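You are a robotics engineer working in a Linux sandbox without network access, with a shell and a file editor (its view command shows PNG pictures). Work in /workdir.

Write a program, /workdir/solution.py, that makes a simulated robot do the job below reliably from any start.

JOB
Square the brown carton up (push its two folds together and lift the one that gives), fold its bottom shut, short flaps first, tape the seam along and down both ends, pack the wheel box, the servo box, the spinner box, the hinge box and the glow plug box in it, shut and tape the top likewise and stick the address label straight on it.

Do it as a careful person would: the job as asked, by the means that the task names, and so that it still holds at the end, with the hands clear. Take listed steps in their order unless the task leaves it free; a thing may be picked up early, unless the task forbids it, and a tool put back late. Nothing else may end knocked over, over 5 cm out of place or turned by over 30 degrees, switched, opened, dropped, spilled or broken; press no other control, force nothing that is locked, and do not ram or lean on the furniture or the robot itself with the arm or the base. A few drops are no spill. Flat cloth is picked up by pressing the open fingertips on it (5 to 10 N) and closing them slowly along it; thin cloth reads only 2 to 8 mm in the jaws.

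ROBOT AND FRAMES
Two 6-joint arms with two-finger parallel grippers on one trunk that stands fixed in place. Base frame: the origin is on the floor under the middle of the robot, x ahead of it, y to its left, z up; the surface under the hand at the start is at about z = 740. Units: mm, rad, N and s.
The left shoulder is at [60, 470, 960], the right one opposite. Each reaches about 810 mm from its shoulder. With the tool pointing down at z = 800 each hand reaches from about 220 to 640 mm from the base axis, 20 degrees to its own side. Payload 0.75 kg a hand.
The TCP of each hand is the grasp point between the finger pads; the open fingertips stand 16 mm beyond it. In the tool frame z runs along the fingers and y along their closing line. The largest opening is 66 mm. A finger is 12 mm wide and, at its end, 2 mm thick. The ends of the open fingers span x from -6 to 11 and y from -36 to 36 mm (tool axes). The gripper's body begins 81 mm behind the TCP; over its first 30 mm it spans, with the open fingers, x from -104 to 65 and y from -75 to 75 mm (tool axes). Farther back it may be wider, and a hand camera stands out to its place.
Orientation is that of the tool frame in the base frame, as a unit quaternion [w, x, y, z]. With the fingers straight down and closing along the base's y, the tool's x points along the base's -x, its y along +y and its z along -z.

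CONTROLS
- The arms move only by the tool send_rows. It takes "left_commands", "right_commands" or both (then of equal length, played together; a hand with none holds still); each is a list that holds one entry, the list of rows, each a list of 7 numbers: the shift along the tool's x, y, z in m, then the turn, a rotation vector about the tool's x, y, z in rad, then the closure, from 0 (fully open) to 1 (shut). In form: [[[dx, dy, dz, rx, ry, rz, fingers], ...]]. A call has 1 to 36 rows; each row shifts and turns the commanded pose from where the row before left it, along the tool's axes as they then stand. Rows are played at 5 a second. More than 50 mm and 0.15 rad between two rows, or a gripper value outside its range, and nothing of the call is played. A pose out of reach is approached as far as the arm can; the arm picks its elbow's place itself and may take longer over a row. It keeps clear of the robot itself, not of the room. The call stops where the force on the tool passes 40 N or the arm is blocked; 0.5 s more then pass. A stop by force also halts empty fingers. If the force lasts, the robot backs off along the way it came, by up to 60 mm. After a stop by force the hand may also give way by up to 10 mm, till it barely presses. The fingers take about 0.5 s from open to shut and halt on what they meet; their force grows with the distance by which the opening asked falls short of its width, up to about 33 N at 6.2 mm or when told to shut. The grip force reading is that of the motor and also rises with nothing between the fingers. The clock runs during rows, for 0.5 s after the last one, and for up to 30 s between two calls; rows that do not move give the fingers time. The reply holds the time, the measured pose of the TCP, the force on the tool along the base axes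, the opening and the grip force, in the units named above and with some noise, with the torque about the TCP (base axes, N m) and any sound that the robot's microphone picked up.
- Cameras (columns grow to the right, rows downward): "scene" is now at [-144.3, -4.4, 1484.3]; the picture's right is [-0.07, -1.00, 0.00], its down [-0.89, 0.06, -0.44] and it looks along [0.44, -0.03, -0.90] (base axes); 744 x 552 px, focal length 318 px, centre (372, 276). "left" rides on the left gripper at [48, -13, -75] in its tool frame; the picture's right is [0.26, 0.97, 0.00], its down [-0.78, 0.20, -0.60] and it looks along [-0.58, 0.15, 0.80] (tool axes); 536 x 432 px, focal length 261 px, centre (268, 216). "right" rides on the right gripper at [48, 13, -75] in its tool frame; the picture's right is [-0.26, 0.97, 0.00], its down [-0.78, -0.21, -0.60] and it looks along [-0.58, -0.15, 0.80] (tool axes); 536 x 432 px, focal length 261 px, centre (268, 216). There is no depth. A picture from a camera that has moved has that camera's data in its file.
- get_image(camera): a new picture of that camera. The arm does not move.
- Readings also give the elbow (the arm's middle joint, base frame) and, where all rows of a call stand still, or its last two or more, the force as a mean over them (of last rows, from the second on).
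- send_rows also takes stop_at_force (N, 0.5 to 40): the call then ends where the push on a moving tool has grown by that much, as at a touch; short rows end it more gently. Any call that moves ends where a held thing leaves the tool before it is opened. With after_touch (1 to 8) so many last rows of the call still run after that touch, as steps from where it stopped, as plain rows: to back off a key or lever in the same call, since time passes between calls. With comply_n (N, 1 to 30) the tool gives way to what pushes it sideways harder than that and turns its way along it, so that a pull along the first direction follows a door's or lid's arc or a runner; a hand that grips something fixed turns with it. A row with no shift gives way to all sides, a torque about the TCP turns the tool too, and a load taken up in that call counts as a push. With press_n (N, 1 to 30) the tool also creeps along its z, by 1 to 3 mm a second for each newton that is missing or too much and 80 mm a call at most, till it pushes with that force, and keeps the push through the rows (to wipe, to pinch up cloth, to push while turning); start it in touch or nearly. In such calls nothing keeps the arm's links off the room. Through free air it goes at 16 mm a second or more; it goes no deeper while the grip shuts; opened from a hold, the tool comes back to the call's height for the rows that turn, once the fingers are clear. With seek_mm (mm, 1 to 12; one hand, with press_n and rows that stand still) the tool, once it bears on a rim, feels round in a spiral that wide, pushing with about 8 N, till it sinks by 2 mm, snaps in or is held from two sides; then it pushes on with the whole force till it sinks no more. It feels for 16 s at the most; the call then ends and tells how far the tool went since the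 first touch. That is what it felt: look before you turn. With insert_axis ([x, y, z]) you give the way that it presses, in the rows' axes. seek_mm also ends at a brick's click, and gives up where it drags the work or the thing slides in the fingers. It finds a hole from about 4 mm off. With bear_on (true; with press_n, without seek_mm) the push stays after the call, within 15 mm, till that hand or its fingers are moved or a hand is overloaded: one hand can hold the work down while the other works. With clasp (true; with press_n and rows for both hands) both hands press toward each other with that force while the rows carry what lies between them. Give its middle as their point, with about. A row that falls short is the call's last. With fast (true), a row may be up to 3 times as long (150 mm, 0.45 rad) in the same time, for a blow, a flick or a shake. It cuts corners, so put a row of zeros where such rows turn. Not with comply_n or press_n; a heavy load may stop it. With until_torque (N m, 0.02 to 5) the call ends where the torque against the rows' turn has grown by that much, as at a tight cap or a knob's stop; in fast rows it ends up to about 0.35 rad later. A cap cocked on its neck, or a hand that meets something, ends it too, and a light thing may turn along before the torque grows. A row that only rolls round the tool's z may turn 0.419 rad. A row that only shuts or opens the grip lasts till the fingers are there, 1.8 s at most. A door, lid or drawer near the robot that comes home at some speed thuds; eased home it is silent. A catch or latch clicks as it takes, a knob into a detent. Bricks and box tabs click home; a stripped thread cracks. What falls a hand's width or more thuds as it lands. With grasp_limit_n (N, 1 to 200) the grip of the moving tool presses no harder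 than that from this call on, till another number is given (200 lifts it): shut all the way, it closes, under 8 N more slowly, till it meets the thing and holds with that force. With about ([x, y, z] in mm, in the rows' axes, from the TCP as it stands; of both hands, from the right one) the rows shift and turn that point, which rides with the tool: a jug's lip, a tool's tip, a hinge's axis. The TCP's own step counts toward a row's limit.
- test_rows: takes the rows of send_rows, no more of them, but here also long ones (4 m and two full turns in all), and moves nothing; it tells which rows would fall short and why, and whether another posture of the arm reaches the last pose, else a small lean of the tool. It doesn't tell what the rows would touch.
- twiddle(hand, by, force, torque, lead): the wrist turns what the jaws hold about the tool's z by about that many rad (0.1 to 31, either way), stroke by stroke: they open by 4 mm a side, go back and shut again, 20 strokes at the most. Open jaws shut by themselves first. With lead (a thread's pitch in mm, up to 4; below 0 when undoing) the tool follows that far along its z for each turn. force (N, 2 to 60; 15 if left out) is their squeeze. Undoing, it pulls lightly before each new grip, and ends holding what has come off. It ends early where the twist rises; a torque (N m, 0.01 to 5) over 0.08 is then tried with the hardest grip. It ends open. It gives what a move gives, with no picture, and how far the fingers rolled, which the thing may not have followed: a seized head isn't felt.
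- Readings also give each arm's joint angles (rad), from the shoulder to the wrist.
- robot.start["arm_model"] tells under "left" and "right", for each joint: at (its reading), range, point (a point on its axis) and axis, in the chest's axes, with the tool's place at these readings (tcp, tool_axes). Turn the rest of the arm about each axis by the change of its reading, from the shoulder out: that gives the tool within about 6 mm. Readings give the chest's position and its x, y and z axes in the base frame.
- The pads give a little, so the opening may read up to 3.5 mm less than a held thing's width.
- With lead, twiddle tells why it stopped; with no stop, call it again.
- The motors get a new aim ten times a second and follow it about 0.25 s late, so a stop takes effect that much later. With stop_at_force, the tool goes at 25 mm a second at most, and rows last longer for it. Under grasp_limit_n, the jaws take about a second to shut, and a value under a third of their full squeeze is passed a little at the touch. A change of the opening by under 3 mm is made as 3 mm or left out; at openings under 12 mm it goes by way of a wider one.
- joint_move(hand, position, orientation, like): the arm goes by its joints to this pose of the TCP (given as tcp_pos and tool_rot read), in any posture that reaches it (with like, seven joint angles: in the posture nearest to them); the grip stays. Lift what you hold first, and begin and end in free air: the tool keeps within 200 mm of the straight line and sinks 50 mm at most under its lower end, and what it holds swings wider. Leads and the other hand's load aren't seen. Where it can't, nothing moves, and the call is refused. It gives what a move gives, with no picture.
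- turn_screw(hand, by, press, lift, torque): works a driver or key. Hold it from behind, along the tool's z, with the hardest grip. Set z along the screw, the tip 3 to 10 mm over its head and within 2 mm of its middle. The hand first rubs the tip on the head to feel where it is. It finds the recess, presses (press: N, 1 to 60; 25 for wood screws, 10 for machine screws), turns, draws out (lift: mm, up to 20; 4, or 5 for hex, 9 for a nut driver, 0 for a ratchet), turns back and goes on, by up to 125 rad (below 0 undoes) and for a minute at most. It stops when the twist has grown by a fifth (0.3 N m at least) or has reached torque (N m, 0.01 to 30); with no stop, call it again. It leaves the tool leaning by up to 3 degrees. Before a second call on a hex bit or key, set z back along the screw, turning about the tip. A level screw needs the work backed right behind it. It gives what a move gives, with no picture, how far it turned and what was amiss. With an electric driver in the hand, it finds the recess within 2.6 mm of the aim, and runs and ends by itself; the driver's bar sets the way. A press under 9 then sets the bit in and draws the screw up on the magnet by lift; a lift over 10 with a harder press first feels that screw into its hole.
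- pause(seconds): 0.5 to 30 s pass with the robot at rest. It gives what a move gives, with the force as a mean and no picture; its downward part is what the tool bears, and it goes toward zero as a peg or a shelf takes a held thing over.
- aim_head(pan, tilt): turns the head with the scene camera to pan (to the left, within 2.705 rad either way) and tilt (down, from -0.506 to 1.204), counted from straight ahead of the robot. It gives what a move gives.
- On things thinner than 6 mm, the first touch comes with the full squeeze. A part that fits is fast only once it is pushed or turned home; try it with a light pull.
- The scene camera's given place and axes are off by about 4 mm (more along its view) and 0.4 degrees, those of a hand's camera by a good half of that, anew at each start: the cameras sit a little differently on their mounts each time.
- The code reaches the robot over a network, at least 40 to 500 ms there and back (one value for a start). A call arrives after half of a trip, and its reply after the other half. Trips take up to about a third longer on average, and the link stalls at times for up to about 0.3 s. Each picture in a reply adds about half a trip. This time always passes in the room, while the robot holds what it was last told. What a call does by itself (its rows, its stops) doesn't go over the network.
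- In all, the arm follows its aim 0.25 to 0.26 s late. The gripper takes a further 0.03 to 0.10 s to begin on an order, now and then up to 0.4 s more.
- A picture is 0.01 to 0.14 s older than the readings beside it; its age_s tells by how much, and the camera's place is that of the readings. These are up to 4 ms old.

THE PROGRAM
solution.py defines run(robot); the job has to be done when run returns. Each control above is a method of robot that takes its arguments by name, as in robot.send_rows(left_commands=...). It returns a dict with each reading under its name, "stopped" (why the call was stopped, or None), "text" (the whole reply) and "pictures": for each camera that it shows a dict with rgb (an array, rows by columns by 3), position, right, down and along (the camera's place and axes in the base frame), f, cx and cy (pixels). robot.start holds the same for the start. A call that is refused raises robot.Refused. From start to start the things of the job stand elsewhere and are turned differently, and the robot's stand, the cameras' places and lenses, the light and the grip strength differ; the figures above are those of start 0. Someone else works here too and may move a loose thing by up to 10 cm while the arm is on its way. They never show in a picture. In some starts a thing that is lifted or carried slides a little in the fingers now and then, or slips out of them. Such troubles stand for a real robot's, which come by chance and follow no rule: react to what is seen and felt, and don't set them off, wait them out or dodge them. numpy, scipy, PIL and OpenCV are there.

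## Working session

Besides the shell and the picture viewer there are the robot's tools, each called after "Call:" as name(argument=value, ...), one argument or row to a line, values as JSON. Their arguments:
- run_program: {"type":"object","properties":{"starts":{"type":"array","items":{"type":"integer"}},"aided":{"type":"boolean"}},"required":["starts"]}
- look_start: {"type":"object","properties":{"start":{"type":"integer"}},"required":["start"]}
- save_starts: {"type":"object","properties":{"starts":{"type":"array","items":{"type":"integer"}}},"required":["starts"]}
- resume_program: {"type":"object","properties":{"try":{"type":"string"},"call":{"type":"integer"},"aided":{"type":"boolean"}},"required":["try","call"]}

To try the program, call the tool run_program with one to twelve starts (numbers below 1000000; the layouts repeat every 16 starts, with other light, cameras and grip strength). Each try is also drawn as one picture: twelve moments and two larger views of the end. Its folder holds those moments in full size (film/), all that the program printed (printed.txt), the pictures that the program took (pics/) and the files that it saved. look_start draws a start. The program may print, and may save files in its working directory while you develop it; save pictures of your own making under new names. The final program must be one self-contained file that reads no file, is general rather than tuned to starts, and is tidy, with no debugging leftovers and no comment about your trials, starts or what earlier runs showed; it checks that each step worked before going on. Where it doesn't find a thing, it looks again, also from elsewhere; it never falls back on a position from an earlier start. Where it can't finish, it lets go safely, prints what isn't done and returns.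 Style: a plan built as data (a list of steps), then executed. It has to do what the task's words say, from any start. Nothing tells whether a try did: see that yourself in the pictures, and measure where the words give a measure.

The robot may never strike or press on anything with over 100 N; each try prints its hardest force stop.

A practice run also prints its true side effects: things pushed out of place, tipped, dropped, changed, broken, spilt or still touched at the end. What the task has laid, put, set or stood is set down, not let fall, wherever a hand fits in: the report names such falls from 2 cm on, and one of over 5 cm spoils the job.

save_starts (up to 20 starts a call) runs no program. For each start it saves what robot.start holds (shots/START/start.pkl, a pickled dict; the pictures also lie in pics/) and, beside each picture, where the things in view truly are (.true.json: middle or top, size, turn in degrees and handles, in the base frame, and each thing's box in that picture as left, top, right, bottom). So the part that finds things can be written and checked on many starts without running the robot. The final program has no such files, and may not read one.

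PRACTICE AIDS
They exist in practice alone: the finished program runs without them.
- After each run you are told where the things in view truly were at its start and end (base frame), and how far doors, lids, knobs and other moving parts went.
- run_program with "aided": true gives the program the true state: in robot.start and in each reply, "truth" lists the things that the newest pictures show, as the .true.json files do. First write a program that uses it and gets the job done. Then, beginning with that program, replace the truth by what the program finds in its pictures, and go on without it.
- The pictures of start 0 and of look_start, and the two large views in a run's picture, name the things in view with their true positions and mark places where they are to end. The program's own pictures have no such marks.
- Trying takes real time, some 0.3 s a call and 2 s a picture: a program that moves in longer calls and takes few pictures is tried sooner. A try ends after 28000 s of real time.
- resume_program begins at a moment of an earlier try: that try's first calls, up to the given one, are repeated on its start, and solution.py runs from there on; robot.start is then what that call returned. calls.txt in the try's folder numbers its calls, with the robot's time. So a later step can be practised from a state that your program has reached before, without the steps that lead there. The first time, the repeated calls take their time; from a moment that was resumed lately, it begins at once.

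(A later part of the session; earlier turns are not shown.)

```bash
cd /workdir && wc -l src/*.py && cat src/10_core.py
```

```text
   637 src/10_core.py
   377 src/20_sight.py
   113 src/30_finders.py
   196 src/40_cell.py
   324 src/50_carton.py
   181 src/60_tape.py
   200 src/70_boxes.py
   116 src/80_label.py
    72 src/90_plan.py
  2216 total
from collections import namedtuple
from copy import copy
from itertools import product

import cv2
import numpy as np
from scipy.optimize import least_squares
from scipy.spatial import cKDTree
from scipy.spatial.transform import Rotation

# Lengths are in mm, angles in rad unless a name or call says degrees. A pose is a 4x4 matrix.

PI = np.pi
X, Y, Z = np.eye(3)
rad, deg = np.radians, np.degrees
norm = np.linalg.norm

BENCH = 740.0


class Trouble(Exception):
    """A step cannot be carried out or has not worked."""


class Mishap(Trouble):
    """The same, with the hands among the things, so that they have to go back the way they came."""


class Slip(Trouble):
    """What a hand held has left its fingers, and may now lie where the hand came from."""


# ---------------------------------------------------------------- geometry

def vec(*values):
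    return np.array(values, float)


def unit(v):
    return np.asarray(v, float) / norm(v)


def wrap(angle, period=2 * PI):
    return (angle + period / 2) % period - period / 2


def rot(turn):
    return cv2.Rodrigues(np.asarray(turn, float))[0]


def rot_x(a):
    c, s = np.cos(a), np.sin(a)
    return np.array([[1, 0, 0], [0, c, -s], [0, s, c]])


def rot_y(a):
    c, s = np.cos(a), np.sin(a)
    return np.array([[c, 0, s], [0, 1, 0], [-s, 0, c]])


def rot_z(a):
    c, s = np.cos(a), np.sin(a)
    return np.array([[c, -s, 0], [s, c, 0], [0, 0, 1]])


def turn_of(matrix):
    return Rotation.from_matrix(matrix[:3, :3]).as_rotvec()


def pose(place=(0, 0, 0), axes=np.eye(3)):
    result = np.eye(4)
    result[:3, :3], result[:3, 3] = axes, place
    return result


def inverse(p):
    return pose(-p[:3, :3].T @ p[:3, 3], p[:3, :3].T)


def apply(p, points):
    return np.asarray(points, float) @ p[:3, :3].T + p[:3, 3]


def shifted(p, by):
    return pose(p[:3, 3] + by, p[:3, :3])


def turned(p, turn, about):
    return pose(about, rot(turn)) @ pose(-np.asarray(about, float)) @ p


def blend(a, b, share):
    return pose(a[:3, 3] + share * (b[:3, 3] - a[:3, 3]), a[:3, :3] @ rot(share * turn_of(inverse(a) @ b)))


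def gap(a, b):
    """Distance and angle between two poses."""
    return norm(a[:3, 3] - b[:3, 3]), norm(turn_of(inverse(a) @ b))


def between(keys, parts=4):
    """Rows of numbers in even steps from each key row to the next."""
    keys = np.array(keys, float)
    return [keys[0]] + [a + (b - a) * (k + 1) / parts for a, b in zip(keys, keys[1:]) for k in range(parts)]


def heading(angle):
    return vec(np.cos(angle), np.sin(angle), 0)


def yaw_of(v):
    return np.arctan2(v[1], v[0])


def tool_axes(along, x=None, y=None):
    """Tool axes with the fingers along a direction, and its x or its y as near as can be to a given one."""
    z = unit(along)
    x = unit(np.cross(y, z)) if x is None else unit(x - z * (x @ z))
    return np.column_stack([x, np.cross(z, x), z])


def tool_at(point, axes, tip=(0, 0, 0)):
    """The tool pose that puts a point of the tool (given in its own frame) at a point in the room."""
    return pose(point - axes @ np.asarray(tip, float), axes)


def spins(angles, axis):
    """Rotation matrices about one base axis, for an array of angles."""
    i, j = (axis + 1) % 3, (axis + 2) % 3
    m = np.zeros(angles.shape + (3, 3))
    m[..., axis, axis], m[..., i, i], m[..., j, j] = 1, np.cos(angles), np.cos(angles)
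    m[..., j, i], m[..., i, j] = np.sin(angles), -np.sin(angles)
    return m


def box_distance(frame, half, points):
    """Signed distance of points from a box."""
    beyond = np.abs(apply(inverse(frame), points)) - half
    return norm(np.maximum(beyond, 0), axis=-1) + np.minimum(beyond.max(-1), 0)


def block(low, high, frame=np.eye(4)):
    """A box as its frame and half sizes, from two opposite corners in some frame."""
    return frame @ pose((vec(*high) + low) / 2), (vec(*high) - low) / 2


# ---------------------------------------------------------------- one arm

STAND = block((-420, -900, 0), (178, 900, 833))
UPPER_ARM, FOREARM, HAND = vec(59.55, 0, 300), 300.0, 199.75
JOINT_LOW = vec(-3.054, -1.815, 0.035, -3.054, -1.832, -3.054)
JOINT_HIGH = vec(3.054, 1.221, 3.106, 3.054, 2.199, 3.054)
FULL_OPENING = 66.0


def hand_balls(width):
    """Balls (x, y, z, radius in the tool frame) that cover a hand."""
    fingers = [(2, side * (width / 2 + out), z, radius) for side in (1, -1)
               for out, z, radius in ((1, 11, 9), (5, -8, 14), (10, -33, 20), (14, -61, 27))]
    rail = [(x, y, -96, 25) for x in (-12, 17) for y in (-57, -19, 19, 57)]
    cameras = [(-82, 0, -112, 40), (-45, 0, -120, 26), (48, 0, -85, 28)]
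    return np.array(fingers + rail + cameras + [(0, 0, z, 42) for z in (-135, -170, -200)], float)


class Arm:
    """Kinematics, calibration and friction model of one arm. Joint vectors are as the motors read them."""

    def __init__(self, side, start):
        self.side = side
        self.sign = 1 if side == 'right' else -1
        self.shoulder = vec(*start['arm_model'][side]['point'][1]) + vec(*start['chest position']).round()
        self.errors = np.zeros(18)  # joint zeros (6), base shift and turn (6), camera shift and turn (6)
        self.take(start)
        self.restart()
        self.closure = 0.0
        self.hold(None)

    def take(self, reply):
        w, x, y, z = reply[self.side + '_tool_rot']
        self.read_pose = pose(reply[self.side + '_tcp_pos'], Rotation.from_quat([x, y, z, w]).as_matrix())
        self.joints = np.delete(reply[self.side + '_joint angles'], 2)
        self.width, self.force = reply[self.side + '_width'], vec(*reply[self.side + '_ft_force'])

    def hold(self, name, grasp=np.eye(4), balls=(), way_back=()):
        """Notes what the hand carries: the tool's pose and covering balls (x, y, z, radius) in the thing's frame,
        and the poses by which it is put back, the last of them after the fingers have opened."""
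        self.held, self.grasp, self.load, self.way_back = name, grasp, np.reshape(balls, (-1, 4)), list(way_back)
        self.girth = self.width

    def restart(self):
        """The commanded pose has become the measured one."""
        self.commanded = self.read_pose.copy()
        self.aim = self.joints.copy()
        self.lean = np.zeros(6)
        self.trim = np.zeros(6)

    def chain(self, q):
        """Elbow, wrist and tool pose of the ideal arm."""
        s = self.sign
        upper = rot_z(s * q[0]) @ rot_y(q[1])
        fore = upper @ rot_y(q[2])
        elbow = self.shoulder + upper @ UPPER_ARM
        wrist = elbow + FOREARM * fore[:, 2]
        axes = fore @ rot_z(s * q[3]) @ rot_y(q[4]) @ rot_z(s * q[5])
        return elbow, wrist, pose(wrist + HAND * axes[:, 2], axes)

    def ideal(self, q):
        return self.chain(q)[2]

    def balls(self, q, width=None):
        """Centres and radii of balls that cover the arm and its load, for an array of joint vectors."""
        q, s = q + self.errors[:6], self.sign
        upper = spins(s * q[..., 0], 2) @ spins(q[..., 1], 1)
        fore = upper @ spins(q[..., 2], 1)
        axes = fore @ spins(s * q[..., 3], 2) @ spins(q[..., 4], 1) @ spins(s * q[..., 5], 2)
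        above = self.shoulder + vec(0.5, 0.75, 1)[:, None] * (upper @ UPPER_ARM)[..., None, :]
        links = above[..., -1:, :] + np.linspace(60, FOREARM, 5)[:, None] * fore[..., None, :, 2]
        load = np.c_[apply(inverse(self.grasp), self.load[:, :3]), self.load[:, 3]]
        hand = np.vstack([hand_balls(self.width if width is None else width), load])
        held = links[..., -1:, :] + (hand[:, :3] + HAND * Z) @ np.swapaxes(axes, -1, -2)
        centres = apply(self.base_error(self.errors), np.concatenate([above, links, held], -2))
        return centres, np.r_[[48] * 3, [40] * 5, hand[:, 3]]

    def base_error(self, errors):
        return shifted(turned(np.eye(4), errors[9:12], self.shoulder), errors[6:9])

    def true(self, q, errors=None):
        errors = self.errors if errors is None else errors
        return self.base_error(errors) @ self.ideal(q + errors[:6])

    @property
    def at(self):
        """Where the tool truly is."""
        return self.true(self.joints) @ inverse(self.ideal(self.joints)) @ self.read_pose

    @property
    def goal(self):
        """Where the tool is meant to be."""
        return self.true(self.aim)

    def postures(self, target):
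        """The joint vectors (wrist bent one way or the other) that put the tool at a true pose."""
        p, s = inverse(self.base_error(self.errors)) @ target, self.sign
        w = p[:3, 3] - HAND * p[:3, 2] - self.shoulder
        upper = norm(UPPER_ARM)
        cosine = (w @ w - upper ** 2 - FOREARM ** 2) / (2 * upper * FOREARM)
        if abs(cosine) > 0.995:
            return []
        bend, kink = np.arccos(cosine), np.arctan2(UPPER_ARM[0], UPPER_ARM[2])
        slope = np.arctan2(np.hypot(w[0], w[1]), w[2])
        lift = slope - np.arctan2(FOREARM * np.sin(bend), upper + FOREARM * np.cos(bend)) - kink
        m = (rot_z(yaw_of(w)) @ rot_y(lift + bend + kink)).T @ p[:3, :3]
        return [vec(s * yaw_of(w), lift, bend + kink, s * np.arctan2(k * m[1, 2], k * m[0, 2]),
                    k * np.arccos(np.clip(m[2, 2], -1, 1)), s * np.arctan2(k * m[2, 1], -k * m[2, 0]))
                - self.errors[:6] for k in (1, -1)]

    @staticmethod
    def slack(q):
        return min((q - JOINT_LOW).min(), (JOINT_HIGH - q).min())

    def follow(self, poses, q=None):
        """The joints along a run of true poses, or None where the arm cannot follow it."""
        q, track = self.aim if q is None else q, []
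        for p in poses:
            options = [q + wrap(option - q) for option in self.postures(p)]
            if not options:
                return None
            q = min(options, key=lambda option: np.abs(option - q).sum())
            if self.slack(q) < 0.02:
                return None
            track.append(q)
        return track

    def ways(self, poses):
        """The joint tracks by which the arm can follow a run of true poses, each with how awkward it is."""
        if not poses or not all(self.postures(p) for p in poses):
            return []
        dense = poses[:1] + [blend(a, b, k / 3) for a, b in zip(poses, poses[1:]) for k in (1, 2, 3)]
        tracks = filter(None, (self.follow(dense, wrap(q)) for q in self.postures(poses[0])))
        return [(self.awkwardness(np.array(track)), np.array(track)) for track in tracks]

    def awkwardness(self, track):
        travel = np.abs(np.diff(track, axis=0, prepend=[self.aim])).sum()
        cramped, straight = 0.25 - self.slack(track), 0.35 - np.abs(track[:, 4]).min()
        stretched = 0.55 - track[:, 2].min()
        return 0.3 * travel + 30 * max(0, cramped) + 30 * max(0, straight) + 15 * max(0, stretched)

    def command_for(self, q):
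        """Aims at these joints; returns the joints to command, given that each trails by its friction."""
        self.lean = np.clip(self.lean + (q - self.aim) / 0.0015, -1, 1)
        self.aim = q
        reach = norm((self.chain(q)[1] - self.shoulder)[:2])
        rising = vec(-3, 2, 0, -3, -2, -4)
        falling = vec(2, 18 + 0.048 * reach, 15, 4, 4.5, 2)
        lag = (rising + falling + self.lean * (rising - falling)) / 2000
        return np.clip(q - lag - self.trim, JOINT_LOW + 0.004, JOINT_HIGH - 0.004)


# ---------------------------------------------------------------- both arms and the head

ROW_TIME, ROWS_PER_CALL = 0.2, 36
MARGIN = 25.0


def closure_for(width):
    return float(np.clip(1 - width / FULL_OPENING, 0, 1))


def choices(**values):
    """All combinations of some named values, each with a handicap that grows the later its values are listed."""
    combinations = product(*(enumerate(listed) for listed in values.values()))
    table = [(sum(rank for rank, _ in combination), dict(zip(values, (value for _, value in combination))))
             for combination in combinations]
    return sorted(table, key=lambda entry: entry[0])


# Something that one hand does, or two in step. make(cell, arm, **option) gives a hand's run of poses; two hands take
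# the same of the shared options. On their way the hands keep clear of all that they are not meant to touch.
Motion = namedtuple('Motion', 'make sides width touched shared options')
# One way for an arm to make a motion: the option taken, its run of poses, its joint track and what it costs.
Way = namedtuple('Way', 'option run track cost')
BOTH = 'left right'


def motion(sides, width, touched=('carton',), shared=choices(), **options):
    return lambda make: Motion(make, sides.split(), width, touched, shared, choices(**options))


def legs(ways, first, last=None):
    """Part of each arm's run."""
    return {arm: way.run[first:last] for arm, way in ways.items()}


class Body:
    """Moves the arms to true poses."""

    def __init__(self, robot):
        self.robot = robot
        self.left, self.right = Arm('left', robot.start), Arm('right', robot.start)
        self.arms = (self.left, self.right)
        self.trail = []  # each arm's joints and closure, row by row, since the hands were last in free air

    def surroundings(self):
        return {'bench': block((-500, -1500, 0), (1300, 1500, BENCH - 20)), 'own stand': STAND,
                'own head': block((-320, -150, 1380), (-60, 150, 1600))}

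    def obstacles(self, *touched):
        """Everything known that the hands have to keep clear of, as boxes by name."""
        return {name: box for name, box in self.surroundings().items() if name not in touched}

    def other(self, arm):
        return self.left if arm is self.right else self.right

    def call(self, control, **arguments):
        try:
            reply = getattr(self.robot, control)(**arguments)
        except self.robot.Refused as refusal:
            raise Trouble(f'{control} was refused: {refusal}')
        if 'left_tcp_pos' in reply:
            for arm in self.arms:
                arm.take(reply)
        return reply

    def wait(self, seconds):
        self.call('pause', seconds=seconds)

    def go_by_joints(self, arm, q):
        target = arm.ideal(q)
        x, y, z, w = Rotation.from_matrix(target[:3, :3]).as_quat().tolist()
        reply = self.call('joint_move', hand=arm.side, position=target[:3, 3].tolist(), orientation=[w, x, y, z],
                          like=np.insert(q, 2, 0).tolist())
        arm.restart()
        self.trail = []
        if reply['stopped']:
            raise Trouble(f"the {arm.side} arm was stopped: {reply['stopped']}")
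        arm.commanded = target

    def anchor(self, arm):
        """Makes the commanded pose known again, with the hand in free air."""
        self.go_by_joints(arm, arm.joints - vec(0, 0.015, 0.005, 0, 0, 0))

    def play(self, tracks, widths=None):
        """Plays joint tracks, one entry a row."""
        count = max(len(track) for track in tracks.values())
        tracks = {arm: list(track) + [track[-1]] * (count - len(track)) for arm, track in tracks.items()}
        poses, closures, strides, before = {}, {}, [], {arm: (arm.aim, arm.closure) for arm in self.arms}
        for arm, track in tracks.items():
            strides.append(np.abs(np.diff(track, axis=0, prepend=[arm.aim])).max(1))
            poses[arm] = [arm.commanded] + [arm.ideal(arm.command_for(q)) for q in track]
            width = (widths or {}).get(arm)
            closures[arm] = ([arm.closure] * count if width is None else
                             [closure_for(w) for w in np.broadcast_to(width, count)])
        trail = [before] + [{**before, **{arm: (tracks[arm][i], closures[arm][i]) for arm in tracks}} for i in range(count)]
        rows = {arm: [] for arm in tracks}
        for i in range(count):
            steps = [gap(p[i], p[i + 1]) for p in poses.values()]
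            parts = int(max(*(max(d / 49, a / 0.147) for d, a in steps), np.max(strides, 0)[i] / 0.28)) + 1
            for arm, p in poses.items():
                for k in range(parts):
                    step = inverse(blend(p[i], p[i + 1], k / parts)) @ blend(p[i], p[i + 1], (k + 1) / parts)
                    rows[arm].append([*(step[:3, 3] / 1000).tolist(), *turn_of(step).tolist(), closures[arm][i]])
        for first in range(0, len(rows[arm]), ROWS_PER_CALL):
            commands = {arm.side + '_commands': [rows[arm][first:first + ROWS_PER_CALL]] for arm in tracks}
            reply = self.call('send_rows', **commands)
            for arm in tracks:
                arm.closure = commands[arm.side + '_commands'][0][-1][6]
            stop = reply['stopped'] or next((key for key in reply if 'out of reach' in key), None)
            if stop:
                for arm in tracks:
                    arm.restart()
                reached = np.argmin([sum(norm(row[arm][0] - arm.joints) for arm in tracks) for row in trail])
                self.trail += trail[:reached + 1]
                raise (Slip if 'left the tool' in stop else Mishap)(f'a move was cut short: {stop}')
        self.trail += trail
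        for arm in tracks:
            arm.commanded = poses[arm][-1]

    def retrace(self):
        """Undoes what the hands, fingers and all, have done since they were last in free air."""
        trail = self.trail[::-1]
        for arm in self.arms:
            self.anchor(arm)
        if trail:
            self.play({arm: [row[arm][0] for row in trail] for arm in self.arms},
                      {arm: [FULL_OPENING * (1 - row[arm][1]) for row in trail] for arm in self.arms})
        for arm in self.arms:
            if arm.closure < 1:
                arm.hold(None)

    def withdraw(self):
        """Opens the hands a little, and draws them straight back and then up, as far as there is room."""
        for arm in self.arms:
            arm.hold(None)
            self.anchor(arm)
        self.grip({arm: max(arm.width, 20) for arm in self.arms})
        for arm in self.arms:
            for length, height in product((60, 30, 0), (280, 200, 120)):
                back = shifted(arm.goal, -length * arm.goal[:3, 2])
                route = [back, shifted(back, max(0, BENCH + height - back[2, 3]) * Z)]
                track = arm.follow(route)
                if track and min(self.gaps(arm, np.array(track), None, self.obstacles('carton'), ()).values()) > -12:
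                    self.move({arm: route}, speed=100)
                    break

    def move(self, routes, speed=150, widths=None, dwell=0):
        """Follows routes of true poses in straight lines, the arms keeping step.
        The speed, and a hand's width, is one number or one for each pose of the route."""
        routes = {arm: [arm.goal] + (route if isinstance(route, list) else [route]) for arm, route in routes.items()}
        poses, done = {arm: [] for arm in routes}, []
        count = max(len(route) for route in routes.values()) - 1
        for i, pace in enumerate(np.broadcast_to(speed, count)):
            ends = {arm: (route[min(i, len(route) - 1)], route[min(i + 1, len(route) - 1)])
                    for arm, route in routes.items()}
            time = max(max(d / pace, a / 0.65) for d, a in (gap(*leg) for leg in ends.values()))
            shares = np.linspace(0, 1, max(1, int(np.ceil(time / ROW_TIME - 0.05))) + 1)[1:]
            done += list(i + shares)
            for arm, leg in ends.items():
                poses[arm] += [blend(*leg, share) for share in shares]
        tracks = {arm: arm.follow(poses[arm]) for arm in routes}
        for arm, track in tracks.items():
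            if track is None:
                raise Mishap(f'the {arm.side} arm cannot reach {routes[arm][-1][:3, 3].round()}')
        widths = {arm: np.interp(done + done[-1:] * dwell, 1 + np.arange(np.size(w)), np.ravel(w))
                  for arm, w in (widths or {}).items()}
        self.play({arm: track + [track[-1]] * dwell for arm, track in tracks.items()}, widths)

    def grip(self, widths, rows=4):
        self.play({arm: [arm.aim] * rows for arm in widths}, widths)

    def settle(self, *arms, within=1.2, tries=2):
        """Works off what is left between where the hands are and where they are meant to be."""
        for _ in range(tries):
            off = [arm for arm in arms if gap(arm.at, arm.goal)[0] > within]
            if not off:
                return
            for arm in off:
                miss = arm.joints - arm.aim
                moved = np.abs(miss) > 0.0012
                same_way = moved & (np.sign(-miss) == np.sign(arm.lean))
                arm.trim = np.clip(arm.trim + np.where(same_way, miss, 0), -0.06, 0.06)
                arm.lean = np.where(moved, np.sign(-miss), arm.lean)
            self.play({arm: [arm.aim] * 2 for arm in off})

    def gaps(self, arm, track, width, obstacles, others):
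        """How near an arm's track comes to each obstacle, and to the other arm on its track."""
        centres, radii = arm.balls(track, width)
        gaps = {name: (box_distance(*box, centres) - radii).min() for name, box in obstacles.items()}
        if len(others):
            far_centres, far_radii = self.other(arm).balls(np.array(others), width)
            spans = norm(centres[::3, :, None] - far_centres[::3, None], axis=-1) - radii[:, None] - far_radii
            gaps['other arm'] = spans.min()
        return gaps

    def best_way(self, arm, make, options, width, obstacles, others=()):
        """Of the runs that the options give, the one that suits the arm best and leaves it most room."""
        best = None
        for handicap, option in options:
            if best and handicap + 1 > best.cost:
                break
            run = make(self, arm, **option)
            for awkwardness, track in arm.ways(run):
                gaps = vec(*self.gaps(arm, track, width, obstacles, others).values())
                cost = handicap + awkwardness + 0.4 * np.maximum(0, 12 - gaps).sum()
                if gaps.min() > -12 and (best is None or cost < best.cost):
                    best = Way(option, run, track, cost)
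        return best

    def weigh(self, action, **details):
        """The least cost at which a motion can be made, and each arm's way in it."""
        arms, obstacles = [getattr(self, side) for side in action.sides], self.obstacles(*action.touched)
        least, best = np.inf, None
        for handicap, common in action.shared:
            if handicap + 2 > least:
                break
            ways, others = {}, [self.other(arms[0]).aim] if len(arms) == 1 and 'other arm' not in action.touched else ()
            for arm in arms:
                options = [(rank, {**option, **common, **details}) for rank, option in action.options]
                way = self.best_way(arm, action.make, options, action.width, obstacles, others)
                if not way:
                    break
                ways[arm], others = way, way.track
            cost = handicap + sum(way.cost for way in ways.values())
            if len(ways) == len(arms) and cost < least:
                least, best = cost, ways
        return least, best

    def choose(self, action, **details):
        ways = self.weigh(action, **details)[1]
        if not ways:
            raise Trouble(f'no way is found for the {action.make.__name__.replace("_", " ")}')
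        return ways

    def supposing(self, **changes):
        """A copy to plan with, in which some things are otherwise."""
        supposed = copy(self)
        vars(supposed).update(changes)
        return supposed

    def visit(self, targets, widths=None):
        """Swings each hand that can get there to the best of some poses. Returns the arms that went."""
        ways = {arm: self.best_way(arm, lambda *_, target: [target], choices(target=poses), None, self.obstacles())
                for arm, poses in targets.items()}
        ways = {arm: way for arm, way in ways.items() if way}
        if ways:
            self.trail = []
            self.swing(ways, widths)
        return list(ways)

    def pinch(self, name, widths, tolerance):
        """Shuts hands on a thing, of which each is to find a known width between its fingers."""
        self.grip(dict.fromkeys(widths, 0))
        if any(abs(arm.width - width) > tolerance for arm, width in widths.items()):
            raise Mishap(f'the fingers have missed the {name}')

    def make_sure_of(self, arm):
        """Checks, in free air, that a hand still has what it took."""
        name = arm.held
        if arm.width < arm.girth - 6:
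            arm.hold(None)
            raise Trouble(f'the {name} has slipped out of the fingers')

    def put_back(self, arm):
        """Sets down what a hand holds where it was taken from."""
        route, ways = arm.way_back, arm.ways(arm.way_back)
        if not ways:
            raise Trouble(f'no way is found to put the {arm.held} back')
        cost, track = min(ways, key=lambda way: way[0])
        self.trail = []
        self.swing({arm: Way(None, route, track, cost)})
        self.move({arm: route[1:-1]}, speed=np.linspace(160, 90, len(route) - 2), dwell=1)
        self.grip({arm: arm.girth + 18})
        arm.hold(None)
        self.move({arm: route[-1]})

    def detour(self, arm, end, others):
        """A short, smooth curve of joint vectors to the end that keeps clear of everything known."""
        boxes = [*self.obstacles().values(), block((-500, -1500, 0), (1300, 1500, BENCH + 55))]
        far_centres, far_radii = self.other(arm).balls(np.array(others))
        far = cKDTree(far_centres.reshape(-1, 3))

        def clearance(q):
            centres, radii = arm.balls(q)
            spans, which = far.query(centres, distance_upper_bound=150)
            gaps = [spans - np.take(far_radii, which, mode='wrap')] + [box_distance(*box, centres) for box in boxes]
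            return np.stack([(each - radii).min(-1) for each in gaps], -1)

        s = np.linspace(0, 1, 33)[:, None]
        straight = arm.aim + s * (end - arm.aim)
        bumps = np.hstack([3 * s * (1 - s) ** 2, 3 * s ** 2 * (1 - s)])
        first, last = clearance(straight[[0, -1]])
        wanted = np.minimum(MARGIN, np.minimum(first + 150 * s, last + 150 * (1 - s)))

        def judge(bends):
            curves = straight + bumps @ bends
            short = np.maximum(0, wanted - clearance(curves)).max(-1)
            beyond = np.maximum(0, np.maximum(JOINT_LOW + 0.02 - curves, curves - JOINT_HIGH + 0.02))
            length = norm(np.diff(curves, axis=1) * (2, 2, 1.5, 1, 1, 1), axis=2).sum(1)
            return length + 0.04 * short.sum(1) + 0.1 * short.max(1) + 50 * beyond.sum((1, 2)), short.max(1)

        dice = np.random.default_rng(0)
        best = np.zeros((2, 6))
        for spread in (0.3, 0.7, 1.2):
            if judge(best[None])[1][0] < 6:
                return straight + bumps @ best
            middle, scatter = np.tile(vec(0, -0.3, -0.1, 0, 0, 0), (2, 1)), np.full((2, 6), spread)
            for _ in range(8):
                bends = np.concatenate([[best], middle + scatter * dice.normal(size=(31, 2, 6))])
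                elite = bends[np.argsort(judge(bends)[0])[:6]]
                best, middle, scatter = elite[0], elite.mean(0), 0.5 * scatter + 0.5 * elite.std(0)
        if judge(best[None])[1][0] > MARGIN - 6:
            raise Trouble(f'the {arm.side} arm finds no free way to {arm.true(end)[:3, 3].round()}')
        return straight + bumps @ best

    def swing(self, ways, widths=None, speed=240, turning=0.7):
        """Goes through free air to where each arm's way begins. Empty hands open to their widths meanwhile."""
        tracks, widths = {}, {arm: width for arm, width in (widths or {}).items() if not arm.held}
        for arm, way in ways.items():
            other = self.other(arm)
            others = tracks.get(other, [other.aim, ways[other].track[0] if other in ways else other.aim])
            curve = self.detour(arm, way.track[0], others)
            poses = [arm.ideal(q) for q in curve]
            steps = np.array([gap(a, b) for a, b in zip(poses, poses[1:])]) / (speed, turning)
            times = np.maximum(steps.max(1), np.abs(np.diff(curve, axis=0)).max(1) / (1.7 * turning))
            clock = np.r_[0, np.cumsum(times + 1e-6)]
            ticks = np.linspace(0, clock[-1], int(np.ceil(clock[-1] / ROW_TIME)) + 1)
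            tracks[arm] = np.column_stack([np.interp(ticks, clock, joint) for joint in curve.T])
        for arm, track in tracks.items():
            straight = np.flatnonzero(np.abs(track[:, 4]) < 0.25)
            if len(straight) and track[:, 4].min() < 0 < track[:, 4].max():
                # Rows cannot lead a wrist through its straight position, so the robot's joint move does that stretch.
                self.play({arm: track[:straight[0] + 1]}, widths)
                self.go_by_joints(arm, track[straight[-1]])
                tracks[arm] = track[straight[-1]:]
        self.play({arm: track[min(1, len(track) - 1):] for arm, track in tracks.items()}, widths)
        for arm in ways:
            if np.abs(arm.joints - arm.aim).max() > 0.3:
                self.go_by_joints(arm, arm.aim)
```

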